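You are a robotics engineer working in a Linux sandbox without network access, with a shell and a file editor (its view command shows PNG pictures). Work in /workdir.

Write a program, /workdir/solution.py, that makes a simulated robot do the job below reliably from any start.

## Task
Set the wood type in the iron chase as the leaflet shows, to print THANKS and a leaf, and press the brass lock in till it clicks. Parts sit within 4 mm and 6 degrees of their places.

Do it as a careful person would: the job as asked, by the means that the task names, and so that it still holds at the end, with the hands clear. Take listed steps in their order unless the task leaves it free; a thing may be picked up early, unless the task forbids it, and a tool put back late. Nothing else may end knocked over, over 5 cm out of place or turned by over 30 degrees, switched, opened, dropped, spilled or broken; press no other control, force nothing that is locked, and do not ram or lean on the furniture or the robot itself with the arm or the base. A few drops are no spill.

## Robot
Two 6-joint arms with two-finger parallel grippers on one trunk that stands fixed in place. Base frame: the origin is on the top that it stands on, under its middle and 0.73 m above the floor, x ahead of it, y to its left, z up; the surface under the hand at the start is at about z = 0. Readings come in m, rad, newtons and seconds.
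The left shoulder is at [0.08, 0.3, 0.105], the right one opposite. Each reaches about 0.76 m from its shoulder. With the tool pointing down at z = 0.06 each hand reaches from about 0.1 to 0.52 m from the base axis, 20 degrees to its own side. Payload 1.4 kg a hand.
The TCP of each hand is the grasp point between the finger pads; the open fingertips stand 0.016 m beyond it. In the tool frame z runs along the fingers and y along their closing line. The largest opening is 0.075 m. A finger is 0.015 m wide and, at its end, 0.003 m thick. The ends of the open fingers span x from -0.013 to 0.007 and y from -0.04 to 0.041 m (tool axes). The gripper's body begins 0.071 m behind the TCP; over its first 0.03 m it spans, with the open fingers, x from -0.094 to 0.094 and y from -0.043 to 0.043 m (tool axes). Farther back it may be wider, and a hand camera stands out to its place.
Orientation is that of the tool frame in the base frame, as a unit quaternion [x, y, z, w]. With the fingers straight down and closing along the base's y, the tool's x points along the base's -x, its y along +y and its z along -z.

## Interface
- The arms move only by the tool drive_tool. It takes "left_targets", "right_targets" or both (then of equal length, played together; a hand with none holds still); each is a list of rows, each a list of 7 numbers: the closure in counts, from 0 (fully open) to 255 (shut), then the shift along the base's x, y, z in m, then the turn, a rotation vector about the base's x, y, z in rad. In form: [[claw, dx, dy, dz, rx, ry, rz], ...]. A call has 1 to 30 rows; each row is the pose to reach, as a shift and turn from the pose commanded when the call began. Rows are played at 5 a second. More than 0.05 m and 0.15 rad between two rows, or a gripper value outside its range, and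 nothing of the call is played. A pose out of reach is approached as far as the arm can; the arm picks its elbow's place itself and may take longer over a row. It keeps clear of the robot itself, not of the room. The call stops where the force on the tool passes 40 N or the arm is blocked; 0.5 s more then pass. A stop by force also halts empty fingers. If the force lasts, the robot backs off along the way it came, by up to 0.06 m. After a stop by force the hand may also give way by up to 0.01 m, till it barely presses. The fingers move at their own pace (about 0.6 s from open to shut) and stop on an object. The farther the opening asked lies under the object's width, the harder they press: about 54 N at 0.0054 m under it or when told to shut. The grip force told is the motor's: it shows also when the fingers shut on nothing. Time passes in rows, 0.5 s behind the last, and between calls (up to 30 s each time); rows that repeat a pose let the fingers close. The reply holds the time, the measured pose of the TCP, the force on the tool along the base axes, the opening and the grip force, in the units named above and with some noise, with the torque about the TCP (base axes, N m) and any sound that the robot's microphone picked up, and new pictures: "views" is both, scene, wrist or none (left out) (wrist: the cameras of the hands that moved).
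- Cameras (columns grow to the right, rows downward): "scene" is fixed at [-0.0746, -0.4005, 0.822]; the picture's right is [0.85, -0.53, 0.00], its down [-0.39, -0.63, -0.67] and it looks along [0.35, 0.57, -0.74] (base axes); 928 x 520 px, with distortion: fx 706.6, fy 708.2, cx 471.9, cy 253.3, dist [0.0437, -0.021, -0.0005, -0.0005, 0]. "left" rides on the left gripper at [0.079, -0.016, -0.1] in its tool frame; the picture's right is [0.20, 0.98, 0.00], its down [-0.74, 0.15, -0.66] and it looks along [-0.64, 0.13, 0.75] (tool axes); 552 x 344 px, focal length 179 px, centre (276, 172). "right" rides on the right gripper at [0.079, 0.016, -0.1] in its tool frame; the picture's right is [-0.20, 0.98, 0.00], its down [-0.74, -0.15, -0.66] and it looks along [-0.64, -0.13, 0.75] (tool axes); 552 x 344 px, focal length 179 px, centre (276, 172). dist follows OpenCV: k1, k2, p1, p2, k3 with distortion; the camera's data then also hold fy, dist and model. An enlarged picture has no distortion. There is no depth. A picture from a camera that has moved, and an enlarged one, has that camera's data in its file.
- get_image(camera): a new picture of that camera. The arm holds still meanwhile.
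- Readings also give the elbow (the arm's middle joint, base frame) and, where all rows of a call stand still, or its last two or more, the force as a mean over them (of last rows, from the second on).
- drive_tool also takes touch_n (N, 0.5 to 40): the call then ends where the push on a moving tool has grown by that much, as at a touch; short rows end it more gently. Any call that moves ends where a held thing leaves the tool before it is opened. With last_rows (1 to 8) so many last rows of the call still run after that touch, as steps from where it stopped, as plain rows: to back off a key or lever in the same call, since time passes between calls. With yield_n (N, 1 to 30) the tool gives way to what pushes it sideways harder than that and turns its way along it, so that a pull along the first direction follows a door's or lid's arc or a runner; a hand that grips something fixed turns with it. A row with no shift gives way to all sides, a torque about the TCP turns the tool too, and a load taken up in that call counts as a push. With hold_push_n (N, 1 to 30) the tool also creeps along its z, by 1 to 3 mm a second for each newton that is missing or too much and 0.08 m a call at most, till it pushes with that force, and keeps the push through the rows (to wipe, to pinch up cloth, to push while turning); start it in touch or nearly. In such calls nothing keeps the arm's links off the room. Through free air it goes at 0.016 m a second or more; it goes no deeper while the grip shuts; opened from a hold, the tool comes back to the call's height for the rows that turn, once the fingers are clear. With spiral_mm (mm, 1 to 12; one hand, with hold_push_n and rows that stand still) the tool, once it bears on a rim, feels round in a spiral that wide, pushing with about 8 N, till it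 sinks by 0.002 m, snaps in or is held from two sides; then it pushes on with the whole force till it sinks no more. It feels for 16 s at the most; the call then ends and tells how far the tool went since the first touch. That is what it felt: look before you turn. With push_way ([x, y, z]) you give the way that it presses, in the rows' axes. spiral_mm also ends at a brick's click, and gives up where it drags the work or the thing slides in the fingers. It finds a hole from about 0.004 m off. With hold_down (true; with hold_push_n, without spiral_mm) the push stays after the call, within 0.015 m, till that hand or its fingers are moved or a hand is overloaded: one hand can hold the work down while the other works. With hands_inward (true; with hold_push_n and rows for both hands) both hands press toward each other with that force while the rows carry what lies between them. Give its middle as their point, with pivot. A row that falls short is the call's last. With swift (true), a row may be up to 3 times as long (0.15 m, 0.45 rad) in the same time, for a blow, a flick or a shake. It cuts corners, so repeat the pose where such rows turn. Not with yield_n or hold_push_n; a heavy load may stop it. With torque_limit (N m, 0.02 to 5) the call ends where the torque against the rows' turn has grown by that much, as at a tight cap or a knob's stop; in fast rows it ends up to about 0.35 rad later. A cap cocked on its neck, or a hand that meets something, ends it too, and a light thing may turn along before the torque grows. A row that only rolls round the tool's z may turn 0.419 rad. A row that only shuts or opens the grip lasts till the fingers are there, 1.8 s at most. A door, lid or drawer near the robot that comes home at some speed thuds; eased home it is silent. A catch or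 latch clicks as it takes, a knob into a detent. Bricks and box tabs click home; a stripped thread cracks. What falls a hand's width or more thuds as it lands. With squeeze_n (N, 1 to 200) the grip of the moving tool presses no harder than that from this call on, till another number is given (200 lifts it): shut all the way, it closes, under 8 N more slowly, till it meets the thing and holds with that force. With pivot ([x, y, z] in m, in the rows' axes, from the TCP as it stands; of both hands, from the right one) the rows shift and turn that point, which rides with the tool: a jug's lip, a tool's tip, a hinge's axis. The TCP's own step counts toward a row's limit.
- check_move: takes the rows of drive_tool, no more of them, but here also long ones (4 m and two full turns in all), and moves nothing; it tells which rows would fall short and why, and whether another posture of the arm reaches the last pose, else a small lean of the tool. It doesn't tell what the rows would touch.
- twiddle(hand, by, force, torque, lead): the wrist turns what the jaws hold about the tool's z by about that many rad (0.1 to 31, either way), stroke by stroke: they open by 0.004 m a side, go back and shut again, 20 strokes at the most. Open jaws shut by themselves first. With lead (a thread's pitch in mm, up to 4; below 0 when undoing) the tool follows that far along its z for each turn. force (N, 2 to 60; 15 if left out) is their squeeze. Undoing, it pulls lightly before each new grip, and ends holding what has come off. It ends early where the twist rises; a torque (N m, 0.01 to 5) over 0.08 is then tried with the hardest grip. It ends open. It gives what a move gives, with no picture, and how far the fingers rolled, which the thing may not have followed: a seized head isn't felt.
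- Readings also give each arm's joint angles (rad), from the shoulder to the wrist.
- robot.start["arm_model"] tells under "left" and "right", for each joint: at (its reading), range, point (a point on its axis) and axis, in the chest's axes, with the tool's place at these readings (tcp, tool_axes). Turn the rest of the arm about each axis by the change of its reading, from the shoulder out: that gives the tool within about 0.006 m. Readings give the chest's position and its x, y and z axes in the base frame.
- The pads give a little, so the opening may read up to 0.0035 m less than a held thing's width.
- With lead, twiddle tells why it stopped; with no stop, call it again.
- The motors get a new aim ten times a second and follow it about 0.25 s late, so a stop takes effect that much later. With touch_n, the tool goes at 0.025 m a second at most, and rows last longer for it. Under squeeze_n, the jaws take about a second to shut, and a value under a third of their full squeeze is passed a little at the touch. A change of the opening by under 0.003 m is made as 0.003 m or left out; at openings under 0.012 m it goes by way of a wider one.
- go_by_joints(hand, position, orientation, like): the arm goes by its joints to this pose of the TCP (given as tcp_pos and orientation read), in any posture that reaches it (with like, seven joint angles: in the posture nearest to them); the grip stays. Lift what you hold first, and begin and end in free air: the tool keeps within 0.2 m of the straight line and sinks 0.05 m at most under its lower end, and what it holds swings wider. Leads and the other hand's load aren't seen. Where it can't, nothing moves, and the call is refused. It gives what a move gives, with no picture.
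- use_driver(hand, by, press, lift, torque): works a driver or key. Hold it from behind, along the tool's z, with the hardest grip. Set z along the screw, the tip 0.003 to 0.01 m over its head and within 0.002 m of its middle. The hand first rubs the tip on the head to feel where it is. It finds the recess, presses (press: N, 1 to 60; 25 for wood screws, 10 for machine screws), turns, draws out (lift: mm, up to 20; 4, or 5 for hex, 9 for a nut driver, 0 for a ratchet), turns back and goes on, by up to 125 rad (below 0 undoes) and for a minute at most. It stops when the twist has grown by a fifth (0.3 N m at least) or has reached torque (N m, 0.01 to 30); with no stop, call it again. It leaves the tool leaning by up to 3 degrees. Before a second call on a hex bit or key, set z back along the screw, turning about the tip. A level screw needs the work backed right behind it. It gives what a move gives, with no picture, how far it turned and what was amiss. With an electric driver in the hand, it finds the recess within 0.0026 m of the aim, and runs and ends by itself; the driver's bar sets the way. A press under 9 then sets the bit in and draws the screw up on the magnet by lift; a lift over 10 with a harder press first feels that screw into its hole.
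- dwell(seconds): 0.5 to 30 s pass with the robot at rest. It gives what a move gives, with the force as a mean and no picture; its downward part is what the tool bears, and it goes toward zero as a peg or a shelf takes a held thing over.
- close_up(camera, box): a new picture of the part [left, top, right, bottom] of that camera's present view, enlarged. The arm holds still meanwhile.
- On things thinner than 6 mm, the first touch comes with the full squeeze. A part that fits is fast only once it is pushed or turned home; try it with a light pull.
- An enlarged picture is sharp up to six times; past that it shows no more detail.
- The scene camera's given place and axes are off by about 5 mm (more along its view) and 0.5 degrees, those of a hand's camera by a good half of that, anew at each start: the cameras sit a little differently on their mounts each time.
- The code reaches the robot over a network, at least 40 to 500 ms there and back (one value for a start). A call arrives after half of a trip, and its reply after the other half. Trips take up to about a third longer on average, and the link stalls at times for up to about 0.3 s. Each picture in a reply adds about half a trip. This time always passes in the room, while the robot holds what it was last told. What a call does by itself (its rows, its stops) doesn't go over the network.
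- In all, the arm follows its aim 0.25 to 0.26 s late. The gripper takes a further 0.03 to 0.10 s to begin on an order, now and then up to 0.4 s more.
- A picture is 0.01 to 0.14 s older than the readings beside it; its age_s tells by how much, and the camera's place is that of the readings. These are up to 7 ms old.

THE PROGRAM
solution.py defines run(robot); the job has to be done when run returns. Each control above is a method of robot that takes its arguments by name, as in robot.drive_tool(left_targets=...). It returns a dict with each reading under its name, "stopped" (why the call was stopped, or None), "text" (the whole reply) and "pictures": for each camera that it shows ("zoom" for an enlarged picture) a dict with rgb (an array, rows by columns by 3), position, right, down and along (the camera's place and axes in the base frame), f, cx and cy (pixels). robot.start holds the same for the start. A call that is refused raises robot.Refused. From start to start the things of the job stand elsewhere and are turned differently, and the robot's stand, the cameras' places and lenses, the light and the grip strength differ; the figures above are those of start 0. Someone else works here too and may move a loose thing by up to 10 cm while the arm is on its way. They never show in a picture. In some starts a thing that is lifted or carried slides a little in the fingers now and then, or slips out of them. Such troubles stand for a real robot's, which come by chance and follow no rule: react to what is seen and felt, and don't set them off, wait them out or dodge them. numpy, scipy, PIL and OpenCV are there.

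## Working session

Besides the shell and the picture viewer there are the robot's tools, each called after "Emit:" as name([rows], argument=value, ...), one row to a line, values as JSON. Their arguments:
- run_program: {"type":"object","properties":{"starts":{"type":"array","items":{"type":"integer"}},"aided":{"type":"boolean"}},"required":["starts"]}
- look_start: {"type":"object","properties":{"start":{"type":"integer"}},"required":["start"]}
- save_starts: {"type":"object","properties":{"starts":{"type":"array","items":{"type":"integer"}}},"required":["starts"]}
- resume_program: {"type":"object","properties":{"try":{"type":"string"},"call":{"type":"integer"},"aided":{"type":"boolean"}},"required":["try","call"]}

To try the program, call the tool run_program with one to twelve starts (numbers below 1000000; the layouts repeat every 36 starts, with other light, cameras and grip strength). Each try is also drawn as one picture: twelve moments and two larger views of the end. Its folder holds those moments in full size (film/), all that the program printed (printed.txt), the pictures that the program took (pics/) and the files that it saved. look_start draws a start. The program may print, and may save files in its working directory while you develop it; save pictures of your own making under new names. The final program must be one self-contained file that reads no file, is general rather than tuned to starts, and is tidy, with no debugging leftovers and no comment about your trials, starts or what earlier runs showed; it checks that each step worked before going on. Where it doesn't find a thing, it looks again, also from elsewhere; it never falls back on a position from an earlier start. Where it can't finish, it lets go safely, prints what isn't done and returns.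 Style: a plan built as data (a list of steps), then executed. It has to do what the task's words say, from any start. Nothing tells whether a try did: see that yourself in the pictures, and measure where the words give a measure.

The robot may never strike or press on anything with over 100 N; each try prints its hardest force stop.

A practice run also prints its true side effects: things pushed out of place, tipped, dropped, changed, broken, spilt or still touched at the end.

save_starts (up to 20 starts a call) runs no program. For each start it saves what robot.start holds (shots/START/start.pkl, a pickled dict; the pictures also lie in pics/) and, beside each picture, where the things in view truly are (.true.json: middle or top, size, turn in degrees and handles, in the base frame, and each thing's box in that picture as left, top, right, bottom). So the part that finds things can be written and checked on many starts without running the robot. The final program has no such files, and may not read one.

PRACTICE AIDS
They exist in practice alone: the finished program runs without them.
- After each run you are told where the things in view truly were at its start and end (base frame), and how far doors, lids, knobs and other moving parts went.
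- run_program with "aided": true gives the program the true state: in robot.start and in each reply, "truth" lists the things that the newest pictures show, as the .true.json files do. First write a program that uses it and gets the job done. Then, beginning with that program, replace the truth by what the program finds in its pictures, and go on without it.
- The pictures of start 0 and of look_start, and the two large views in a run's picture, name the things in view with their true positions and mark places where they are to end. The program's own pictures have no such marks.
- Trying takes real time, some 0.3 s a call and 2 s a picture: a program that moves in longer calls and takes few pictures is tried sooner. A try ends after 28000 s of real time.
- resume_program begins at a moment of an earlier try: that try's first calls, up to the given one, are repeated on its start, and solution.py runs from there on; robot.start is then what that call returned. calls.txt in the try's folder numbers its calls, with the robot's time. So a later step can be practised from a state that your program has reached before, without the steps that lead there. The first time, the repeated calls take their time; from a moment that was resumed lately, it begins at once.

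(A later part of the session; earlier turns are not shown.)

```bash
cd /workdir && cat src/p2*.py
```

```text
# ---------------------------------------------------------------------------------------------
# Vision
# ---------------------------------------------------------------------------------------------

def camera_pose(picture):
    axes = np.stack([picture["right"], picture["down"], picture["along"]], axis=1)
    return frame(Rotation.from_matrix(axes).as_matrix(), picture["position"])


def white_balance(rgb):
    """Gains that make the room's grey surfaces neutral."""
    pixels = cv2.blur(rgb, (3, 3))[::4, ::4].reshape(-1, 3).astype(np.float32)
    pixels = pixels[(pixels.min(1) > 60) & (pixels.max(1) < 250)]
    if len(pixels) < 100:
        return np.ones(3, np.float32)
    return np.median(pixels[:, 1:2] / pixels, axis=0)


class Lens:
    """A pinhole camera somewhere in the room."""

    def __init__(self, picture, pose):
        self.pose, self.f = pose, picture["f"]
        self.centre = np.array([picture["cx"], picture["cy"]]) - 0.5
        self.size = np.array(picture["rgb"].shape[1::-1])

    @property
    def eye(self):
        return self.pose[:3, 3]

    def project(self, points):
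        local = (points - self.eye) @ self.pose[:3, :3]
        return self.centre + self.f * local[..., :2] / np.maximum(local[..., 2:], 1e-3)

    def rays(self, pixels):
        flat = (pixels - self.centre) / self.f
        return np.c_[flat, np.ones(len(flat))] @ self.pose[:3, :3].T

    def inside(self, pixels, margin=0):
        return np.all((pixels >= margin) & (pixels <= self.size - 1 - margin), axis=-1)

    def box_around(self, points):
        """The close-up box that shows these points (None: all), enlarged at most six times."""
        if points is None:
            return [0, 0, *map(int, self.size)]
        pixels = np.clip(self.project(points), 0, self.size)
        low, high = pixels.min(0), pixels.max(0)
        half = self.size * np.clip(((high - low) / self.size).max(), 1 / 6, 1) / 2
        middle = np.clip((low + high) / 2, half, self.size - half)
        return [float(v) for v in (*(middle - half), *(middle + half))]


class View(Lens):
    """An undistorted picture, split into lightness, yellowness and a wood-or-brass mask."""

    def __init__(self, picture, pose, gains):
        super().__init__(picture, pose)
        self.smooth = cv2.GaussianBlur(picture["rgb"].astype(np.float32) * gains, (0, 0), 0.8)
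        self.glare = picture["rgb"][..., 0] > 240
        red, green, blue = cv2.split(self.smooth)
        self.light = (red + green + blue) / 3
        self.yellow = 0.3 * red + 0.7 * green - blue
        self.level = float(np.percentile(self.light, 70))
        share = (green - blue) / (0.5 * (green + self.level))
        hue = (np.clip(4 * (1.9 - red / (green + 5)), 0, 1)
               * np.clip(20 * (red / (green + 1) - 1), 0, 1))
        self.wood = np.clip((share - 0.08) / 0.08, 0, 1) * np.maximum(hue, self.glare)
        self.colour = np.ptp(self.smooth, axis=2) / (0.5 * (self.light + self.level))
        self.clear = np.ones(self.light.shape, np.float32)

    def silhouette(self, points):
        mask = np.zeros(self.light.shape, np.uint8)
        pixels = np.int32(np.clip(self.project(points), -3e4, 3e4))
        return cv2.fillConvexPoly(mask, cv2.convexHull(pixels), 1) > 0

    def tint(self, points):
        """The hue of what is wood or brass within these points' outline (0: there is none)."""
        chosen = self.silhouette(points) & (self.wood * self.clear > 0.9) & ~self.glare
        red, green, blue = self.smooth[chosen].T
        return np.median((green - blue) / (red - green + 1)) if len(red) > 12 else 0.0

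    def hide_bodies(self, bodies, margin):
        for shape, pose in bodies:
            corners = shape.corners + margin * np.sign(shape.corners - shape.corners.mean(0))
            if (carry(inverse(self.pose) @ pose, corners)[:, 2] > 0.01).all():
                self.clear[self.silhouette(carry(pose, corners))] = 0

    def hide(self, points, margin=0):
        """Marks what lies behind this polygon as not seen."""
        local = carry(inverse(self.pose), points)
        ahead = []
        for a, b in zip(local, np.roll(local, -1, axis=0)):
            ahead += [a] if a[2] > 0.01 else []
            if (a[2] > 0.01) != (b[2] > 0.01):
                ahead.append(a + (b - a) * (0.01 - a[2]) / (b[2] - a[2]))
        if len(ahead) > 2:
            pixels = np.int32(np.clip(self.project(carry(self.pose, ahead)), -3e4, 3e4))
            cv2.fillPoly(self.clear, [pixels], 0)
            if margin >= 1:
                cv2.polylines(self.clear, [pixels], True, 0, int(2 * margin))

    @staticmethod
    def at(image, pixels):
        if pixels.size == 0:
            return np.zeros(pixels.shape[:-1], np.float32)
        table = np.float32(pixels).reshape(-1, pixels.shape[-2], 2)
        values = cv2.remap(image, table, None, cv2.INTER_LINEAR, borderMode=cv2.BORDER_REPLICATE)
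        return values.reshape(pixels.shape[:-1])

    def flatten(self, image, points, outside=0.0):
        """The image on a regular grid of points, smoothed to that grid's pitch."""
        pixels = self.project(points).astype(np.float32)
        seen = self.inside(pixels)[:-1, :-1]
        if seen.any():
            pitch = min(np.median(np.linalg.norm(step, axis=-1)[seen]) for step in
                        (np.diff(pixels, axis=0)[:, :-1], np.diff(pixels, axis=1)[:-1]))
            if pitch > 1.5:
                image = cv2.GaussianBlur(image, (0, 0), 0.4 * pitch)
        return cv2.remap(image, pixels[..., 0], pixels[..., 1], cv2.INTER_LINEAR,
                         borderValue=outside)


def plane(xs, ys, z):
    """Grid points of a level plane; rows follow y and columns x."""
    x, y = np.meshgrid(xs, ys)
    return np.stack([x, y, np.full_like(x, z)], -1)


def cast(bodies, eye, rays):
    depth, stuff = np.full(len(rays), np.inf), np.full(len(rays), GREY)
    for shape, pose in bodies:
        found, material = shape.cast(carry(inverse(pose), eye), rays @ pose[:3, :3])
        nearer = found < depth
        depth[nearer], stuff[nearer] = found[nearer], material[nearer]
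    return depth, stuff


class Edges:
    """The edges of a shape that a view should show, and the contrast expected across each."""

    def __init__(self, view, shape, pose, others=()):
        local, tangents, lines = shape.outline(carry(inverse(pose), view.eye))
        points = carry(pose, local)
        pixels = view.project(points)
        keep = view.inside(pixels, 4) & (view.at(view.clear, pixels) > 0.5)
        local, points, pixels, lines = local[keep], points[keep], pixels[keep], lines[keep]
        along = view.project(points + tangents[keep] @ pose[:3, :3].T * 1e-5) - pixels
        along /= np.linalg.norm(along, axis=1, keepdims=True) + 1e-12
        normal = along[:, ::-1] * [-1, 1]
        rays = np.vstack([points - view.eye] + [view.rays(pixels + gap * normal)
                                                for gap in (0.1, -0.1, 2, -2)])
        depth, stuff = cast([(shape, pose), *others], view.eye, rays)
        _, ahead, behind, far_ahead, far_behind = stuff.reshape(5, -1)
        yellow = (ahead == WOOD) * 1.0 - (behind == WOOD)
        light = LIGHTNESS[ahead] - LIGHTNESS[behind]
        faint = (yellow == 0) & (np.abs(light) < 0.4)
        light = np.where(faint, np.sign(light), light * (np.abs(light) > 0.4))
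        keep = (depth[:len(local)] > 0.998) & (ahead != behind)
        keep &= ~(faint & ((ahead == INK) | (behind == INK)))
        for near, far in ((ahead, far_ahead), (behind, far_behind)):     # no other edge close by
            keep &= (near == far) | (~faint & (np.abs(LIGHTNESS[near] - LIGHTNESS[far]) < 0.22))
        self.view, self.local, self.pixels = view, local[keep], pixels[keep]
        self.normal, self.along = normal[keep], along[keep]
        self.members = np.unique(lines[keep])[:, None] == lines[keep]
        self.light, self.yellow, self.faint = light[keep], yellow[keep], faint[keep]

    def feature(self, pixels, chosen=slice(None)):
        """Rises across each edge, along its normal; the last axis of `pixels` but one is by edge."""
        view = self.view
        return (self.light[chosen] * view.at(view.light, pixels)
                + self.yellow[chosen] * view.at(view.yellow, pixels))

    def locate(self, reach):
        """Where each edge really is, within `reach` pixels, and whether it was found."""
        steps = np.linspace(-reach, reach, 25)
        line = self.pixels + steps[:, None, None] * self.normal
        profile = sum(self.feature(line + side * self.along) for side in (-1.5, 0, 1.5)) / 3
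        slope = np.gradient(profile, steps, axis=0)
        best = (slope * np.exp(-(steps[:, None] / reach) ** 2)).argmax(0)
        peak, index = np.clip(best, 1, len(steps) - 2), np.arange(len(self.local))
        before, top, after = (slope[peak + k, index] for k in (-1, 0, 1))
        nudge = np.clip(0.5 * (before - after) / np.minimum(before - 2 * top + after, -1e-6), -1, 1)
        offset = steps[peak] + nudge * (steps[1] - steps[0])
        found = (best == peak) & (top > self.view.level * np.where(self.faint, 0.008, 0.015))
        return self.pixels + offset[:, None] * self.normal, found


@dataclass
class Fit:
    pose: np.ndarray
    information: np.ndarray     # what the pictures alone tell about the pose's twist
    support: float              # the share of the expected edges that were found in place
    count: int                  # how many edge points that is
    middle: np.ndarray          # the middle of those edges


def fit(views, shape, start, covariance, others=(), reaches=(8, 5, 3, 2.5)):
    """Moves a shape from `start` until its edges lie on those in the views."""
    pose, prior = start, np.linalg.inv(covariance)
    for reach in reaches:
        marks = []
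        for view in views:
            edges = Edges(view, shape, pose, others)
            targets, found = edges.locate(reach)
            marks.append((edges, targets, found & ~(edges.faint & (reach > 4))))
        for _ in range(4):
            information, pull, hits, total = np.zeros((6, 6)), np.zeros(6), 0, 0
            for edges, targets, found in marks:
                view, points = edges.view, carry(pose, edges.local)
                pixels = view.project(points)
                miss = ((targets - pixels) * edges.normal).sum(1)
                slant = ((pixels - view.centre) * edges.normal).sum(1)
                depth = (points - view.eye) @ view.pose[:3, 2]
                push = np.c_[view.f * edges.normal, -slant] @ view.pose[:3, :3].T / depth[:, None]
                rows = np.c_[np.cross(points - pose[:3, 3], push), push]
                weight = found / (1 + (miss / (0.25 * reach)) ** 2) ** 2 / (0.5 * reach) ** 2
                # The points of one straight edge share a bias, which limits what they tell together.
                shares = edges.members * weight
                bias = 0.3 ** 2 + (0.12 * MM * view.f / np.linalg.norm(pose[:3, 3] - view.eye)) ** 2
                common = shares @ rows
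                freed = common.T / (shares.sum(1) + 1 / bias)
                information += rows.T @ (rows * weight[:, None]) - freed @ common
                pull += rows.T @ (weight * miss) - freed @ (shares @ miss)
                hits += int((found & (np.abs(miss) < 1.2) & ~edges.faint).sum())
                total += int((~edges.faint).sum())
            pose = moved(pose, np.linalg.solve(information + prior,
                                               pull + prior @ twist_between(pose, start)))
    local = np.vstack([np.zeros(3)] + [edges.local[found] for edges, _, found in marks])
    return Fit(pose, information, hits / max(total, 1), hits, carry(pose, local.mean(0)))


def search(view, shape, start, covariance, others=(), width=2 * MM):
    """The pose, among many drawn around `start`, whose edges show the most contrast."""
    edges = Edges(view, shape, start, others)
    chosen = np.flatnonzero(~edges.faint)
    if len(chosen) < 20:
        return start
    chosen = chosen[::len(chosen) // 130 + 1]
    points = carry(start, edges.local[chosen])
    scale = view.f / np.linalg.norm(points - view.eye, axis=1, keepdims=True)
    strength = view.level * np.where(edges.light[chosen] == 0, 0.15, 0.35)
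    random, root = np.random.default_rng(0), np.linalg.cholesky(covariance)
    best = np.zeros((1, 6))
    for count, scatter, gap in ((2500, 1, 1), (900, 0.3, 0.8), (600, 0.12, 0.5), (400, 0.05, 0.3)):
        draws = random.standard_normal((count, 6)) * scatter
        draws = np.vstack([best, best[np.arange(count) % len(best)] + draws])
        twists = (draws @ root.T)[:, None]
        pixels = view.project(points + np.cross(twists[..., :3], points - start[:3, 3])
                              + twists[..., 3:])
        step = edges.normal[chosen] * np.maximum(gap * width * scale, 1.5)
        contrast = edges.feature(pixels + step, chosen) - edges.feature(pixels - step, chosen)
        scores = np.clip(contrast / strength, -1, 1).mean(1) - 0.002 * (draws ** 2).sum(1)
        best = draws[np.argsort(-scores)[:max(3, count // 100)]]
    return moved(start, root @ best[0])


def stamp(part, pose, eye, origin, size):
    """How a part looks on the level plane through `origin`, in pixels of one millimetre:
    positive for wood, negative for its glyph and its surroundings."""
    def pixels(points):
        world = carry(pose, points)
        flat = eye + (world - eye) * ((origin[2] - eye[2]) / (world[:, 2:] - eye[2]))
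        return np.int32(((flat - origin)[:, :2] / MM + size // 2) * 16)

    body, ink = np.zeros((2, size, size), np.uint8)
    cv2.fillConvexPoly(body, cv2.convexHull(pixels(part.corners)), 1, shift=4)
    if part.glyph and carry(inverse(pose), eye)[2] > TYPE_HIGH:
        for height in (part.height + 0.4 * MM, TYPE_HIGH - 0.4 * MM):
            layer = np.zeros((4 * size, 4 * size), np.uint8)
            cv2.fillPoly(layer, [4 * pixels(np.c_[ring, np.full(len(ring), height)]) + 24
                                 for ring in part.glyph], 255, shift=4)
            ink = np.maximum(ink, cv2.resize(layer, (size, size), interpolation=cv2.INTER_AREA))
    rim = cv2.dilate(body, np.ones((7, 7), np.uint8)) - body
    return (body - 0.7 * rim - ink / 127.5).astype(np.float32)


@dataclass
class Sighting:
    part: Part
    pose: np.ndarray
    score: float
    fit: Fit = None


def match(view, spot, part, poses, reach):
    """Shifts each pose by up to `reach` mm to where the part would look most like the view
    around a spot; returns sightings in the order of the poses."""
    size, origin = 56, np.array([spot[0], spot[1], spot[2] + 10 * MM])
    steps = (np.arange(size + 2 * reach) - size // 2 - reach) * MM
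    points = plane(origin[0] + steps, origin[1] + steps, origin[2])
    patch = view.flatten((2 * view.wood - 1) * view.clear, points)
    stride = 1 + (len(poses) * reach > 9000)
    windows = np.lib.stride_tricks.sliding_window_view(patch, (size, size))[::stride, ::stride]
    stamps = np.array([stamp(part, pose, view.eye, origin, size).ravel() for pose in poses])
    scores = windows.reshape(-1, size ** 2) @ stamps.T / np.abs(stamps).sum(1)
    places = np.array(divmod(scores.argmax(0), len(windows))).T[:, ::-1] * stride - reach
    return [Sighting(part, shift(*place * MM) @ pose, float(score))
            for place, pose, score in zip(places, poses, scores.max(0))]


def best_first(sightings):
    return sorted(filter(None, sightings), key=lambda sighting: -sighting.score)


def recognise(view, spot, parts, reach):
    """For each of the parts its best match standing upright near a spot, best first."""
    sightings = []
    for part in parts:
        poses = [shift(*spot[:2]) @ turn(z=yaw)
                 for yaw in np.arange(0, 180 if part.symmetric else 360, 6) * DEG]
        sightings += best_first(match(view, (*spot[:2], 12 * MM), part, poses, reach))[:1]
    return best_first(sightings)


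def recognise_fallen(view, spot, part, reach):
    """The best few matches of a part lying any way up with its middle near a spot."""
    leans = [np.eye(4)] + [turn(lean * np.cos(way), lean * np.sin(way))
                           for lean, ways in ((18 * DEG, 6), (36 * DEG, 10))
                           for way in np.arange(ways) * 2 * np.pi / ways]
    poses = [shift(*spot) @ turn(z=yaw) @ lean @ frame(foot[:3, :3].T) @ shift(*-part.middle)
             for yaw in np.arange(0, 360, 15) * DEG for lean in leans for foot in part.feet]
    chosen = []
    for seen in best_first(match(view, spot, part, poses, reach))[:300]:
        if all(angle_between(part.nearest(seen.pose, old.pose), old.pose) > 22 * DEG
               for old in chosen):
            chosen.append(seen)
        if len(chosen) == 10:
            break
    return chosen


TABLE_X, TABLE_Y = np.arange(-0.08, 0.72, 0.002), np.arange(-0.8, 0.9, 0.002)


def wood_spots(view):
    """Places on the table where something of a block's colour and size shows."""
    wood = view.flatten(view.wood * view.clear, plane(TABLE_X, TABLE_Y, 15 * MM))
    blob = cv2.GaussianBlur(wood, (0, 0), 5) - cv2.GaussianBlur(wood, (0, 0), 16)
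    rows, columns = np.nonzero((blob == maximum_filter(blob, 15)) & (blob > 0.1))
    order = np.argsort(-blob[rows, columns])
    return [np.array([TABLE_X[columns[i]], TABLE_Y[rows[i]], 15 * MM]) for i in order]


def find_chase(view, tilt):
    """The chase anywhere in a view whose own tilt is uncertain by `tilt`, or None."""
    dark = np.clip(3 - 4.5 * view.light / view.level, -1, 1) * view.clear
    dark = view.flatten(dark, plane(TABLE_X[::2], TABLE_Y[::2], 15 * MM))
    steps, yaws = np.arange(-36, 37) * 0.004, np.arange(-180, 0, 5) * DEG
    scores = []
    for yaw in yaws:
        local = np.abs(plane(steps, steps, 0) @ rotation((0, 0, yaw)))[..., :2]
        pocket, iron, near = ((local < half).all(-1) for half in (POCKET, BED, BED + 0.03))
        ring, outside = iron & ~pocket, near & ~iron
        pattern = np.float32(ring / ring.sum() - outside / outside.sum())
        scores.append(cv2.filter2D(dark, -1, pattern, borderType=cv2.BORDER_CONSTANT))
    top = np.max(scores, axis=0)
    rows, columns = np.nonzero((top == maximum_filter(top, 15)) & (top > 0.45))
    fits = []
    for i in np.argsort(-top[rows, columns])[:6]:
        row, column = rows[i], columns[i]
        yaw = yaws[np.argmax([score[row, column] for score in scores])]
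        start = shift(TABLE_X[2 * column], TABLE_Y[2 * row]) @ turn(z=yaw)
        swing = lever(start[:3, 3] - view.eye)
        covariance = (swing @ spread((tilt, tilt, 1e-4), 1e-4) @ swing.T
                      + spread((0.2 * DEG, 0.2 * DEG, 3 * DEG), (7 * MM, 7 * MM, 4 * MM)))
        covariance[3:5, :] *= 0.5
        covariance[:, 3:5] *= 0.5
        covariance[3:5, 3:5] += np.eye(2) * (6 * MM) ** 2
        pose = search(view, CHASE, start, covariance, width=3 * MM)
        fits.append(fit([view], CHASE, pose, 4 * covariance, reaches=(5, 4, 3, 2.5)))
    fits = [found for found in fits if found.support > 0.55 and found.count > 150]
    return max(fits, key=lambda found: found.support, default=None)


def find_wall(view, chase, side):
    """How far from the chase's middle, along its x toward `side`, the table meets a wall."""
    distances = np.arange(0.13, 0.6, 0.002)
    points = carry(chase, plane(side * distances, np.arange(-0.3, 0.3, 0.004), 0))
    light = np.log(view.flatten(view.light, points, np.nan) + 1)
    light[view.flatten(view.clear, points) < 0.5] = np.nan
    dip = (light[:, :-24] + light[:, 24:]) / 2 - light[:, 12:-12]
    seen = np.isfinite(dip).sum(0) > 50
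    if not seen.any():
        return 0.0, 0.0
    depth = np.nanmedian(dip[:, seen], axis=0)
    return distances[12:-12][seen][depth.argmax()], depth.max()


def leaflet_face(foot):
    """The leaflet's face (x across, y up the board, z into it) from the pose of its foot line."""
    return foot @ turn(y=LEAFLET_LEAN) @ frame(np.array([[0, 0, 1], [1, 0, 0], [0, 1, 0]]))


def find_leaflet(view):
    """The middle of the leaflet's foot line (x pointing behind it) and how well it matched."""
    pitch = 0.004
    across, up = np.arange(-0.8, 0.9, pitch), np.arange(0, LEAFLET_SLANT, pitch)
    board = np.arange(-LEAFLET_HALF_WIDTH, LEAFLET_HALF_WIDTH, pitch)
    pattern = np.zeros((len(up), len(board)), np.float32)
    for left, right, bottom, top in LEAFLET_PRINT:
        pattern[np.ix_((up > bottom) & (up < top), (board < left) & (board > right))] = 1
    pattern = (pattern - cv2.GaussianBlur(pattern, (0, 0), 6)) / pattern.sum()
    wood, best = cv2.GaussianBlur(view.wood * view.clear, (0, 0), 1), (0.0, None)
    for distance, yaw in grid(np.arange(0.25, 0.68, 0.007), np.arange(-24, 25, 3) * DEG):
        foot = turn(z=yaw) @ shift(x=distance)
        pixels = np.float32(view.project(carry(leaflet_face(foot), plane(across, up, 0))))
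        flat = cv2.remap(wood, pixels[..., 0], pixels[..., 1], cv2.INTER_LINEAR)
        scores = cv2.matchTemplate(flat, pattern, cv2.TM_CCORR)[0]
        if scores.max() > best[0]:
            best = scores.max(), foot @ shift(y=across[scores.argmax()] + LEAFLET_HALF_WIDTH)
    return best[1], float(best[0])


def finger_outline(mirror, side, opening):
    """A finger's outline in the tool frame; `mirror` is 1 for the left hand, -1 for the right."""
    return (FINGER_OUTLINES[side] + [0, side * opening / 2, 0]) * [1, mirror, 1]


def camera_offset(view, mirror, opening):
    """How far a hand's camera sits from its given place, from a view (posed in the tool frame)
    of the fingertips; None if they don't stand out."""
    tips, seen = [], []
    shifts = grid(*[np.arange(-0.05, 0.05, 0.0007)] * 2) * view.f
    for side in (-1, 1):
        outline = finger_outline(mirror, side, opening)
        pixels = view.project(outline)
        marks, normals = [], []
        for a, b in zip(pixels[:TIP_POINTS - 1], pixels[1:TIP_POINTS]):
            count = int(np.clip(np.linalg.norm(b - a) / view.f * 400, 3, 20))
            marks += list(np.linspace(a, b, count + 2)[1:-1])
            normals += [(b - a)[::-1] * [1, -1] / np.linalg.norm(b - a)] * count
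        marks, normals = np.array(marks), np.array(normals)
        normals *= np.sign(((marks - pixels[[0, TIP_POINTS - 1]].mean(0)) * normals).sum())
        shifted = marks + shifts[:, None]
        outer, inner = (view.at(view.light, shifted + gap * normals) for gap in (1.5, -1.5))
        scores = np.tanh(2 * (outer - inner) / (outer + inner + 1)).mean(1)
        if scores.max() < 0.25:
            return None
        tips.append(outline[2])
        seen.append(pixels[2] + shifts[scores.argmax()])
    rays = view.rays(np.array(seen))
    rays /= np.linalg.norm(rays, axis=1, keepdims=True)
    across = np.eye(3) - rays[:, :, None] * rays[:, None, :]
    eye = np.linalg.solve(across.sum(0), np.einsum("nij,nj->i", across, tips))
    return eye - view.eye
```

```bash
cd /workdir && cat src/p3*.py src/p4*.py
```

```text
# ---------------------------------------------------------------------------------------------
# The cameras and the arms
# ---------------------------------------------------------------------------------------------

DOWN = turn(y=np.pi)        # fingers straight down, the camera on the robot's side
JOINTS = [0, 1, 3, 4, 5, 6]
STILL = np.zeros(6)
TRAVEL = 52 * MM            # the lowest point of a travelling hand or its load

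# How well a thing's pose is known beforehand.
FIXED = spread(0.05 * DEG, 0.05 * MM)
STANDING = spread((0.1 * DEG, 0.1 * DEG, 9), (9, 9, 0.1 * MM))


class Trouble(Exception):
    """A step did not work; the message tells what was seen or felt."""


def heading(tool):
    """Splits a tool's orientation into a turn about the vertical and a lean (a rotation vector)."""
    axis = cross((0, 0, -1), tool[:3, 2])
    lean = axis * np.arccos(np.clip(-tool[2, 2], -1, 1)) / max(np.linalg.norm(axis), 1e-9)
    return yaw_of(turn(*-lean) @ tool @ inverse(DOWN)), lean


def tool_pose(position, yaw, lean=(0, 0, 0)):
    return shift(*position) @ turn(*lean) @ turn(z=yaw) @ DOWN


class Eye:
    """A camera whose given place errs; a Kalman filter learns the error from things it sees."""

    registered = False          # whether it has seen the chase

    def uncertainty(self, point):
        rows = self.sensitivity(point)
        return rows @ self.doubt @ rows.T

    def learn(self, view, found, truth, slack=FIXED):
        """Takes in that a thing fitted as `found` in the view is at `truth`, give or take `slack`.
        The view is corrected too; returns the thing's pose as seen after that."""
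        seen = inverse(view.pose) @ found.pose
        noise = 2 * np.linalg.inv(found.information + np.linalg.inv(spread(0.3, 0.1)))
        swing = lever(found.pose[:3, 3] - found.middle)
        noise += slack + swing @ spread((0.4 * DEG, 0.4 * DEG, 0), 0) @ swing.T
        rows = self.sensitivity(found.pose[:3, 3])
        gain = self.doubt @ rows.T @ np.linalg.inv(rows @ self.doubt @ rows.T + noise)
        before = self.error
        for _ in range(3):
            miss = twist_between(self.camera @ seen, truth) + rows @ (self.error - before)
            self.error = before + gain @ miss
        self.doubt = self.doubt - gain @ rows @ self.doubt
        view.pose = self.camera
        return self.camera @ seen


class Scene(Eye):
    """The fixed camera."""

    def __init__(self, robot):
        self.robot, self.picture = robot, robot.start["pictures"]["scene"]
        self.given, self.gains = camera_pose(self.picture), white_balance(self.picture["rgb"])
        self.error, self.doubt = np.zeros(6), spread(0.6 * DEG, 8 * MM)

    @property
    def camera(self):
        return moved(self.given, self.error)

    def sensitivity(self, point):
        return lever(point - self.given[:3, 3])

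    def bodies(self):
        return []

    def look(self, points=None):
        box = Lens(self.picture, self.camera).box_around(points)
        picture = self.robot.close_up(camera="scene", box=box)["pictures"]["zoom"]
        return View(picture, self.camera, self.gains)


class Arm:
    """The kinematics of one arm."""

    def __init__(self, model, chest):
        self.zero = np.array(model["at"])[JOINTS]
        self.limits = np.array(model["range"])[JOINTS]
        self.points = np.array(model["point"])[JOINTS] + chest
        self.axes = np.array(model["axis"])[JOINTS]
        self.axes /= np.linalg.norm(self.axes, axis=1, keepdims=True)
        axes = Rotation.from_matrix(np.array(model["tool_axes"]).T).as_matrix()
        self.tool = frame(axes, np.array(model["tcp"]) + chest)
        self.wrist = carry(inverse(self.tool), self.points[-1])
        self.base = self.points[0] * [1, 1, 0]

    def forward(self, angles):
        """The tool's pose, its Jacobian and the joints' places."""
        spin, origin, points, axes = np.eye(3), np.zeros(3), np.empty((6, 3)), np.empty((6, 3))
        for i, angle in enumerate(angles - self.zero):
            points[i], axes[i] = spin @ self.points[i] + origin, spin @ self.axes[i]
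            spin = spin @ rotation(self.axes[i] * angle)
            origin = points[i] - spin @ self.points[i]
        tool = frame(spin, origin) @ self.tool
        return tool, np.vstack([axes.T, cross(axes.T, (tool[:3, 3] - points).T)]), points

    def bearing(self, point):
        return np.arctan2(point[1] - self.base[1], point[0] - self.base[0])

    def roll(self, tool):
        """How far the tool is turned about the vertical from facing away from the arm's foot."""
        return wrap(heading(tool)[0] - self.bearing(carry(tool, self.wrist)))

    def solve(self, tool):
        """Joint angles (elbow up, limits not applied) for a tool pose, or None."""
        angles = np.array([self.bearing(carry(tool, self.wrist)) * self.axes[0, 2], 0.3, 1.7, 1.1,
                           np.pi / 2, self.roll(tool) * self.axes[5, 2]])
        for _ in range(14):
            pose, jacobian, _ = self.forward(angles)
            error = twist_between(pose, tool)
            if np.abs(error).max() < 2e-5:
                return angles
            step = np.linalg.solve(jacobian.T @ jacobian + 1e-6 * np.eye(6), jacobian.T @ error)
            angles = angles + step * min(1, 0.5 / np.abs(step).max())
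        return None


class Hand(Eye):
    """One arm with its gripper and its camera.

    The error of its readings has three shares: offsets of the six joints, a shift of the arm's
    foot, and a twist of the tool that fades and is renewed as the arm moves.
    """

    PLAY = spread(0.6 * DEG, 2 * MM)

    def __init__(self, robot, side):
        start = robot.start
        self.robot, self.side, self.mirror = robot, side, 1 if side == "left" else -1
        self.arm = Arm(start["arm_model"][side], np.array(start["chest position"]))
        self.claw, self.clicked = 0, False
        self.load = self.held = None        # the part in the fingers, its pose in the tool frame
        self.grasp = None
        self.read(start)
        self.command = self.reading
        self.picture = start["pictures"][side]
        self.gains = white_balance(self.picture["rgb"])
        self.mount = inverse(self.reading) @ camera_pose(self.picture)
        self.calibrated = self.oriented = False
        self.error = np.zeros(14)
        self.doubt = np.diag(np.r_[np.array([1, 1.5, 1.5, 2.5, 2.5, 2]) * DEG, [12 * MM] * 2,
                                   np.sqrt(np.diag(self.PLAY))] ** 2)

    # -- where the hand is --

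    def read(self, reply):
        orientation = Rotation.from_quat(reply[f"{self.side}_orientation"])
        self.reading = frame(orientation.as_matrix(), reply[f"{self.side}_tcp_pos"])
        self.angles = np.array(reply[f"{self.side}_joint angles"])[JOINTS]
        self.opening = reply[f"{self.side}_opening"]
        self.clicked |= any(word in str(reply.get("heard")) for word in ("snap", "click"))

    def extra(self):
        return self.error[8:] + np.r_[0, 0, 0, self.error[6:8], 0]

    @property
    def pose(self):
        """The best estimate of the tool's true pose."""
        told, true = (self.arm.forward(self.angles + offset)[0] for offset in (0, self.error[:6]))
        return moved(self.reading, twist_between(told, true) + self.extra())

    @property
    def camera(self):
        return self.pose @ self.mount

    def bodies(self):
        """The load, if there is one, as (shape, pose)."""
        return [(self.load, self.pose @ self.held)] if self.load else []

    def sensitivity(self, point):
        """How the error's shares move a point that rides with the tool."""
        tool, jacobian, _ = self.arm.forward(self.angles + self.error[:6])
        offset = point - tool[:3, 3] - self.extra()[3:]
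        return lever(offset) @ np.c_[jacobian, np.eye(6)[:, 3:5], np.eye(6)]

    def angles_for(self, pose):
        """The joint readings at which the tool would truly have this pose, or None."""
        angles = self.arm.solve(moved(pose, -self.extra()))
        return None if angles is None else angles - self.error[:6]

    def leeway(self, angles):
        """How far the nearest joint is from its limit, or the elbow from stretching out."""
        room = np.minimum(angles - self.arm.limits[:, 0], self.arm.limits[:, 1] - angles)
        return min(room.min(), 0.5 * (angles[2] - 0.69))

    def balls(self, pose, opening, angles):
        """Balls (x, y, z, radius) that cover the fingers, the hand and wrist, and the upper arm."""
        finger = FINGER_BALLS + [0, opening / 2, 0, 0]
        fingers, hand = (np.c_[carry(pose, local[:, :3]), local[:, 3]] for local in (
            np.vstack([finger, finger * [1, -1, 1, 1]]), HAND_BALLS * [1, self.mirror, 1, 1]))
        _, jacobian, joints = self.arm.forward(angles + self.error[:6])
        _, shoulder, elbow, wrist, knuckle, _ = joints + self.extra()[3:]
        forearm = np.c_[[wrist, knuckle + 0.022 * jacobian[:3, 4]], [0.04] * 2]
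        return fingers, np.vstack([hand, forearm]), np.c_[np.linspace(shoulder, elbow, 6), [0.03] * 6]

    def polar(self, pose):
        """A pose as bearing, reach and height from the arm's foot, roll, and lean (three numbers)."""
        bearing = self.arm.bearing(pose[:3, 3])
        yaw, lean = heading(turn(z=-bearing) @ pose)
        return np.r_[bearing, np.linalg.norm(pose[:2, 3] - self.arm.base[:2]), pose[2, 3], yaw, lean]

    def from_polar(self, bearing, reach, height, roll=0.0, *lean):
        local = tool_pose((reach, 0, height), roll, lean or (0, 0, 0))
        return shift(*self.arm.base) @ turn(z=bearing) @ local

    def lifted(self, pose):
        """A pose raised, if need be, till the fingertips and the load clear all on the table."""
        lowest = self.load.lowest(pose @ self.held) if self.load else carry(pose, (0, 0, TIP))[2]
        return raised(pose, max(0, TRAVEL - lowest))

    # -- moving --

    def drive(self, twists, rest=2, **options):
        """Plays twists from the commanded pose and rests at the last."""
        rows = [[self.claw, *map(float, twist[3:]), *map(float, twist[:3])]
                for twist in [*twists, *[twists[-1]] * rest]]
        before = self.reading
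        try:
            reply = self.robot.drive_tool(**{f"{self.side}_targets": rows}, **options)
        except self.robot.Refused as refusal:
            raise Trouble(f"a move of the {self.side} arm was refused: {refusal}") from None
        self.read(reply)
        self.command = self.reading if reply["stopped"] else moved(self.command, twists[-1])
        step = twist_between(before, self.reading)
        keep = np.exp(-(np.linalg.norm(step[3:]) + 0.05 * np.linalg.norm(step[:3])) / 0.3)
        fade = np.r_[np.ones(8), np.full(6, keep)]
        self.error = self.error * fade
        self.doubt = self.doubt * np.outer(fade, fade)
        self.doubt[8:, 8:] += self.PLAY * (1 - keep ** 2) + spread(0.05 * DEG, 0.3 * MM)
        if reply["stopped"] and not options:
            raise Trouble(f"the {self.side} arm {reply['stopped']}")

    def follow(self, poses):
        """Moves through true poses, one to a row."""
        angles, origin, readings = self.angles_for(self.pose), self.reading, []
        here = self.arm.forward(self.angles if angles is None else angles)[0]
        for pose in poses:
            angles = self.angles_for(pose)
            if angles is None:
                raise Trouble(f"the {self.side} arm can't reach {where(pose)}")
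            readings.append(moved(origin, twist_between(here, self.arm.forward(angles)[0])))
        while readings:
            rows, readings = readings[:20], readings[20:]
            self.drive([twist_between(origin, row) for row in rows], rest=0 if readings else 2)
            origin = rows[-1]

    def line(self, goal, step=12 * MM):
        """Moves straight to a nearby pose, or leans gently on what is in the way."""
        self.follow(straight(self.pose, goal, step))
        if np.linalg.norm(twist_between(self.reading, self.command)[3:]) > 30 * MM:
            self.relax()
            raise Trouble(f"something holds the {self.side} hand back")

    def relax(self):
        """Stops leaning on things: the command comes back to where the hand is."""
        self.drive([twist_between(self.command, pose)
                    for pose in straight(self.command, self.reading, 15 * MM)], rest=1)

    def settle(self, goal, tolerance=1.5 * MM, tries=3):
        """Moves to a nearby pose and makes up for what the joints' friction keeps back."""
        for _ in range(tries):
            self.line(goal)
            miss = twist_between(self.pose, goal)
            if np.linalg.norm(miss[3:]) < tolerance and np.linalg.norm(miss[:3]) < 1 * DEG:
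                return

    def rise(self):
        goal = self.lifted(self.pose)
        if goal[2, 3] > self.pose[2, 3] + 4 * MM:
            self.settle(goal, tolerance=6 * MM)

    def push(self, force):
        """Presses along the fingers with a force, then draws back till the hand is free."""
        self.drive([STILL], rest=14, hold_push_n=force)
        pressed = self.reading
        for _ in range(6):
            self.drive([np.r_[0, 0, 0, -pressed[:3, 2] * back * MM] for back in (6, 12, 18)], rest=1)
            if self.reading[2, 3] > pressed[2, 3] + 8 * MM:
                break
        self.command = self.reading

    def holds(self):
        return self.load is not None and self.opening > self.grasp.span - 6 * MM

    def grip(self, opening):
        claw = int(round(255 * (1 - opening / WIDEST)))
        if claw != self.claw:
            self.claw = claw
            self.drive([STILL], rest=2)

    # -- looking --

    def look(self, points=None):
        """A view of these points of the room (None: the whole field), with the fingers masked."""
        box = Lens(self.picture, self.camera).box_around(points)
        picture = self.robot.close_up(camera=self.side, box=box)["pictures"]["zoom"]
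        return self.masked(picture, self.opening)

    def masked(self, picture, opening):
        tool = self.pose
        view = View(picture, tool @ self.mount, self.gains)
        margin = view.f * (0.012 if self.calibrated else 0.05)
        for side in (-1, 1):
            view.hide(carry(tool, finger_outline(self.mirror, side, opening)), margin)
        view.hide(carry(tool, PALM), margin)
        return view

    def calibrate(self):
        """Finds the camera's true place on the hand from the wide open fingertips."""
        if not self.calibrated:
            self.grip(WIDEST)
            tips = [finger_outline(self.mirror, side, 0.095)[:TIP_POINTS] for side in (-1, 1)]
            view = self.look(carry(self.pose, np.vstack(tips)))
            view.pose = self.mount
            offset = camera_offset(view, self.mirror, WIDEST)
            if offset is not None and np.linalg.norm(offset) < 16 * MM:
                self.mount, self.calibrated = shift(*offset) @ self.mount, True


# ---------------------------------------------------------------------------------------------
< truncated lines 331-350 >
... np.linalg.norm(balls[:, None, :3] - others[:, :3], axis=-1)
    return (distances - balls[:, 3:] - others[:, 3]).min()


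def leaflet_gap(balls, foot):
    x, y, z = carry(inverse(foot), balls[:, :3]).T
    face = z * np.sin(LEAFLET_LEAN) - x * np.cos(LEAFLET_LEAN)
    front = np.max([face, -x, x - 0.2, z - LEAFLET_SLANT * np.cos(LEAFLET_LEAN)], axis=0)
    side = np.abs(y) - LEAFLET_HALF_WIDTH
    gap = np.where((front > 0) & (side > 0), np.hypot(front, side), np.maximum(front, side))
    return (gap - balls[:, 3]).min() - 9 * MM


def penalty(value, least, enough):
    """0 from `enough` up, 1 at `least`, and steeply more below that."""
    return (max(0.0, enough - value) / (enough - least)) ** 3


def lean_of(tool):
    return np.arccos(np.clip(-tool[2, 2], -1, 1))


def cheapest(options):
    return min(options, key=lambda option: option[0])


class Grasp:
    """A way for a hand to hold a part that stands on one of its faces."""

    def __init__(self, hand, part, foot, quarter, pitch=0.0, grip=GRIPS[0]):
        self.hand, self.part, self.key = hand, part, (hand.side, part.name, quarter)
        self.gap, depth, aside, self.cost = grip
        size = np.abs(foot[:3, :3].T) @ part.size
        self.span = size[1 - quarter % 2]
        self.opening = self.span + 2 * self.gap
        pinch = shift(aside, 0, size[2] - depth + 5 * MM + 5 * MM * abs(np.sin(pitch)))
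        # The tool's pose in the part's frame.
        self.tool = (foot @ turn(z=quarter * np.pi / 2) @ pinch @ DOWN @ turn(y=pitch)
                     @ shift(z=5 * MM - TIP))

    def parting(self):
        """The most upright face that the part can be left on, and its pose as it is let go over
        the origin: as nearly on that face as the hand can lean."""
        foot = max((foot for foot in self.part.feet if lean_of(inverse(foot) @ self.tool) < 62 * DEG),
                   key=lambda foot: foot[2, 2])
        lean = heading(inverse(foot) @ self.tool)[1]
        pose = turn(*-lean * max(0, 1 - 36 * DEG / max(np.linalg.norm(lean), 1e-9))) @ inverse(foot)
        return foot, raised(pose, -self.part.lowest(pose))


class Room:
    """What has been seen of the things on the table."""

    def __init__(self, hands):
        self.hands = hands
        self.chase = self.leaflet = None
        self.walls = {}         # by the side of the chase: a pose whose x points into the wall
        self.loose = []         # sightings of the parts that lie about
        self.seated = {}        # the poses of the parts in the chase, in their order
        self.clutter = []       # balls around other things
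        self.failures = collections.Counter()       # by the key of the grasp that failed

    def bodies(self):
        """The chase and the parts, as (shape, pose)."""
        return ([(CHASE, self.chase)] * (self.chase is not None)
                + [(PARTS[name], pose) for name, pose in self.seated.items()]
                + [(seen.part, seen.pose) for seen in self.loose])

    def around(self, pose, reach=0.08):
        """The bodies near a pose, but not the one at it."""
        return [(shape, place) for shape, place in self.bodies()
                if shape is CHASE or 12 * MM < apart(place, pose) < reach]

    def unset(self):
        return [part for name, part in PARTS.items() if name not in self.seated]

    def note(self, seen):
        self.forget(seen.pose)
        self.loose.append(seen)

    def forget(self, pose):
        self.loose = [seen for seen in self.loose if apart(seen.pose, pose) > 17 * MM]

    def find(self, part):
        return max((seen for seen in self.loose if seen.part is part),
                   key=lambda seen: seen.score, default=None)

    def slot(self, part):
        """Where a part belongs: the lock on its pin, a piece of type against the row so far."""
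        before = itertools.takewhile(lambda name: name != part.name, self.seated)
        along = -POCKET[0] + sum(PARTS[name].width for name in before) + part.width / 2
        return self.chase @ shift(PIN[0] if part.name == "lock" else along, 0, FLOOR)

    def over_chase(self, point):
        return box_gap(np.r_[point[:2], 0, 0][None], CHASE, self.chase) < 14 * MM

    def on_table(self, point):
        """Whether a part could lie there."""
        ball = np.r_[point, 0][None]
        near = self.chase is None or np.linalg.norm(point[:2] - self.chase[:2, 3]) < 0.56
        return near and point[0] > -0.04 and min(ball_gap(ball, ROBOT_BALLS),
                                                 self.fixture_gap(ball, False) + 9 * MM) > 0

    def fixture_gap(self, balls, wary=True):
        """The distance to the walls and the leaflet; while these are not known, a wary hand
        keeps within the space where the arms stood at the start."""
        gaps = [((wall[:3, 3] - balls[:, :3]) @ wall[:3, 0] - balls[:, 3]).min()
                for wall in self.walls.values()]
        if self.leaflet is not None:
            gaps.append(leaflet_gap(balls, self.leaflet))
        elif wary:
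            gaps.append(0.43 - (balls[:, 0] + balls[:, 3] - np.maximum(0, balls[:, 2] - 0.05) / 2).max())
        if self.chase is None and wary:
            gaps.append(0.46 - (np.abs(balls[:, 1]) + balls[:, 3]).max())
        return min(gaps, default=1.0)

    # -- poses --

    def strain(self, hand, pose, opening, bodies=()):
        """How badly a pose of a hand strains its joints' limits and its distance from things."""
        angles = hand.angles_for(pose) if abs(hand.arm.roll(pose)) < 2.3 else None
        if angles is None:
            return 1e4
        fingers, wrist, upper_arm = hand.balls(pose, opening, angles)
        balls = np.vstack([fingers, wrist])
        own = np.vstack([ROBOT_BALLS + np.r_[hand.error[6:8], 0, 0], upper_arm])
        near = min((box_gap(balls, *body) for body in bodies), default=1)
        return (penalty(hand.leeway(angles), 0.05, 0.2)
                + penalty(self.fixture_gap(balls), 8 * MM, 35 * MM)
                + penalty(ball_gap(balls, own), 5 * MM, 30 * MM)
                + penalty((wrist[:, 2] - wrist[:, 3]).min(), 10 * MM, 25 * MM)
                + penalty((fingers[:, 2] - fingers[:, 3]).min(), 0, 4 * MM)
                + penalty(near, 2 * MM, 7 * MM))

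    def effort(self, hand, tool, opening, bodies=()):
        """The cost of coming down on a pose from above; infinite if the strain is too much."""
        strain = self.strain(hand, tool, opening, bodies)
        if strain < ALLOWED:
            strain = max(strain, self.strain(hand, raised(tool, TRAVEL - 10 * MM), opening))
        return strain + 8 * max(0, strain - EASY) if strain < ALLOWED else np.inf

    def least_taking(self, grasp, pose):
        return grasp.cost + (lean_of(pose @ grasp.tool) / 0.5) ** 2 + self.failures[grasp.key]

    def taking(self, grasp, pose):
        """The effort of taking a part from a pose, or of leaving it there."""
        return (self.effort(grasp.hand, pose @ grasp.tool, grasp.opening, self.around(pose, 0.15))
                + self.least_taking(grasp, pose))

    def setting(self, grasp):
        """The least effort of setting a part in the chase with a grasp, and its pose there."""
        lean = lean_of(grasp.tool)
        if abs(grasp.tool[1, 1]) < 0.9 or lean > 16 * DEG:
            return np.inf, None
        options = []
        for slot in grasp.part.likenesses(self.slot(grasp.part)):
            tool = slot @ grasp.tool
            blind = tool[:3, 0] @ self.chase[:3, 0] > 0       # the load hides the row's end
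            options.append((self.effort(grasp.hand, tool, grasp.opening) + 0.1 * blind + 4 * lean, slot))
        return cheapest(options)

    # -- plans --

    def grasps(self, part, foot, grips=GRIPS):
        """Yields (cost of what remains once the part is held, grasp, whether it can set it)."""
        plain = min(self.setting(Grasp(hand, part, part.feet[0], quarter))[0]
                    for hand in self.hands for quarter in (0, 2))
        if plain == np.inf:
            raise Trouble(f"no hand reaches the place of the {part.name} in the chase")
        for hand, quarter, pitch in itertools.product(self.hands, range(4), PITCHES):
            grasp = Grasp(hand, part, foot, quarter, pitch)
            direct, detour = self.setting(grasp)[0] - plain, 3 + 9 * (1 - grasp.parting()[0][2, 2])
            for grip in grips:
                yield min(direct, detour), Grasp(hand, part, foot, quarter, pitch, grip), direct < detour

    def plan(self, part, pose, aside=False):
        """How to take a part, and where to leave it on the way (None: it goes into the chase)."""
        options = [(np.inf, None, False)]
        for remains, grasp, direct in sorted(self.grasps(part, part.foot(pose)),
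                                             key=lambda way: way[0] + self.least_taking(way[1], pose)):
            if remains + self.least_taking(grasp, pose) < cheapest(options)[0] + 1:
                options.append((remains + self.taking(grasp, pose), grasp, direct))
        options = sorted((option for option in options if option[0] < np.inf), key=lambda o: o[0])
        if not options:
            raise Trouble(f"no hand has room to take the {part.name} at {where(pose)}")
        if options[0][2] and not aside:
            return options[0][1], None
        grasps = [(self.taking(grasp, pose), grasp) for _, grasp, _ in options[:3]]
        return self.stopover(grasps, pose)

    def free_spots(self, pose):
        """Places with room around them to leave the part now at a pose, nearest first."""
        bodies, balls = self.around(pose, 1.0), np.array([*ROBOT_BALLS, *self.clutter])
        spots = []
        for x, y in grid(np.arange(0.15, 0.45, 0.025), np.arange(-0.25, 0.3, 0.025)):
            ball = np.array([[x, self.chase[1, 3] + y, 10 * MM, 0]])
            gaps = [box_gap(ball, *body) for body in bodies]
            if min(*gaps, self.fixture_gap(ball) - 25 * MM, ball_gap(ball, balls)) > 42 * MM:
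                spot = shift(*ball[0, :2])
                spots.append((3 * apart(spot, pose) + 3 * apart(spot, self.chase), spot))
        return sorted(spots, key=lambda entry: entry[0])

    def stopover(self, grasps, pose):
        """The best of these (effort, grasp) for a part at a pose, and a pose on the table to leave
        it with that grasp, from where it can be brought on its way to the chase."""
        best, spots = (np.inf, None, None), self.free_spots(pose)
        for effort, grasp in grasps:
            part, (foot, parting) = grasp.part, grasp.parting()
            stuck = 3 + 9 * (1 - foot[2, 2])
            onward = [(remains + self.least_taking(after, inverse(foot)), remains, after)
                      for remains, after, _ in self.grasps(part, foot, GRIPS[:1]) if remains < stuck]
            onward = sorted(onward, key=lambda way: way[0])[:6]
            least = effort + self.least_taking(grasp, parting) + min([stuck] + [w[0] for w in onward])
            for (distance, spot), yaw in itertools.product(spots, np.arange(0, 360, 30) * DEG):
                if distance + least > best[0] - 0.15:
                    break
                place = spot @ turn(z=yaw)
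                cost = distance + effort + self.taking(grasp, place @ parting)
                if cost < best[0]:
                    cost += min([stuck + 6 + 20 * apart(spot, self.chase)]
                                + [remains + self.taking(after, place @ inverse(foot))
                                   for _, remains, after in onward])
                    best = cheapest([best, (cost, grasp, place @ parting)])
        if best[1] is None:
            raise Trouble(f"there is no free place to put the {grasps[0][1].part.name} down")
        return best[1:]

    def route(self, hand, start, goal):
        """Poses from `start` to `goal`, swung about the arm's foot and drawn in as far as needed."""
        routes, ends = [], [hand.polar(start), hand.polar(goal)]
        for low, high in ((0, 1), (0.2, 0.36), (0.24, 0.3), (0.24, 0.24), (0.19, 0.19)):
            turning = [np.r_[end[0], np.clip(end[1], low, high), end[2:]] for end in ends]
            stops, poses = [ends[0], *turning, ends[1]], []
            for a, b in zip(stops, stops[1:]):
                change = np.abs(b - a)
                swing = abs(b[0] + b[3] - a[0] - a[3]) + change[0] / 2 + np.linalg.norm(change[4:])
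                length = np.linalg.norm(change[:3] * [max(a[1], b[1]), 1, 1])
                count = int(np.ceil(max(swing / 0.12, length / 0.032)))
                poses += [hand.from_polar(*(a + (b - a) * (i + 1) / count)) for i in range(count)]
            poses = [hand.lifted(pose) for pose in poses]
            strains = [self.strain(hand, pose, hand.opening) for pose in [start, *poses[::-2]]]
            routes.append((max(strains), poses))
            if max(strains) < max(strains[:2]) + 0.15:
                break
        strain, poses = cheapest(routes)
        if strain > 1.5 * ALLOWED + 2 * strains[0]:
            raise Trouble(f"the {hand.side} hand has no clear way to {where(goal)}")
        return poses

    # -- where to look from --

    def lookouts(self, cells):
        """Poses for the hands to look about from, and for each which of these points it shows."""
        ways, shown = [], []
        for hand in self.hands:
            view, tool = hand.masked(hand.picture, WIDEST), hand.pose
            for bearing, reach, roll in grid(np.arange(-90, 91, 15) * DEG, np.arange(0.15, 0.45, 0.07),
                                             np.arange(-100, 101, 50) * DEG):
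                pose = hand.from_polar(bearing, reach, LOOK_HIGH, roll)
                eye = (pose @ hand.mount)[:3, 3]
                pixels = view.project(carry(tool @ inverse(pose), cells))
                ranges = np.linalg.norm(cells - eye, axis=1)
                rays, toward = (cells - eye) / ranges[:, None], ROBOT_BALLS[:, :3] - eye
                along = np.minimum(rays @ toward.T, ranges[:, None])
                gaps = np.linalg.norm(toward - along[..., None] * rays[:, None], axis=-1)
                ways.append((hand, pose))
                shown.append(view.inside(pixels, 20) & (view.at(view.clear, pixels) > 0.5)
                             & (ranges < 0.36) & (gaps > ROBOT_BALLS[:, 3]).all(1))
        return ways, np.array(shown)

    def side_view(self, part, pose, way):
        """A hand and a pose for it to see a part from the direction `way`, or None."""
        camera = carry(pose, part.middle) * [1, 1, 0] + turn(z=way)[:3, :3] @ (0.12, 0, 0.09)
        for hand in sorted(self.hands, key=lambda hand: np.linalg.norm(hand.arm.base - camera)):
            for yaw in way + np.pi + np.array([0, 35, -35, 65, -65]) * DEG:
                tool = tool_pose(camera + turn(z=yaw)[:3, :3] @ (0.08, 0, 0), yaw)
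                if self.strain(hand, tool, WIDEST) < EASY:
                    return hand, tool
        return None
```

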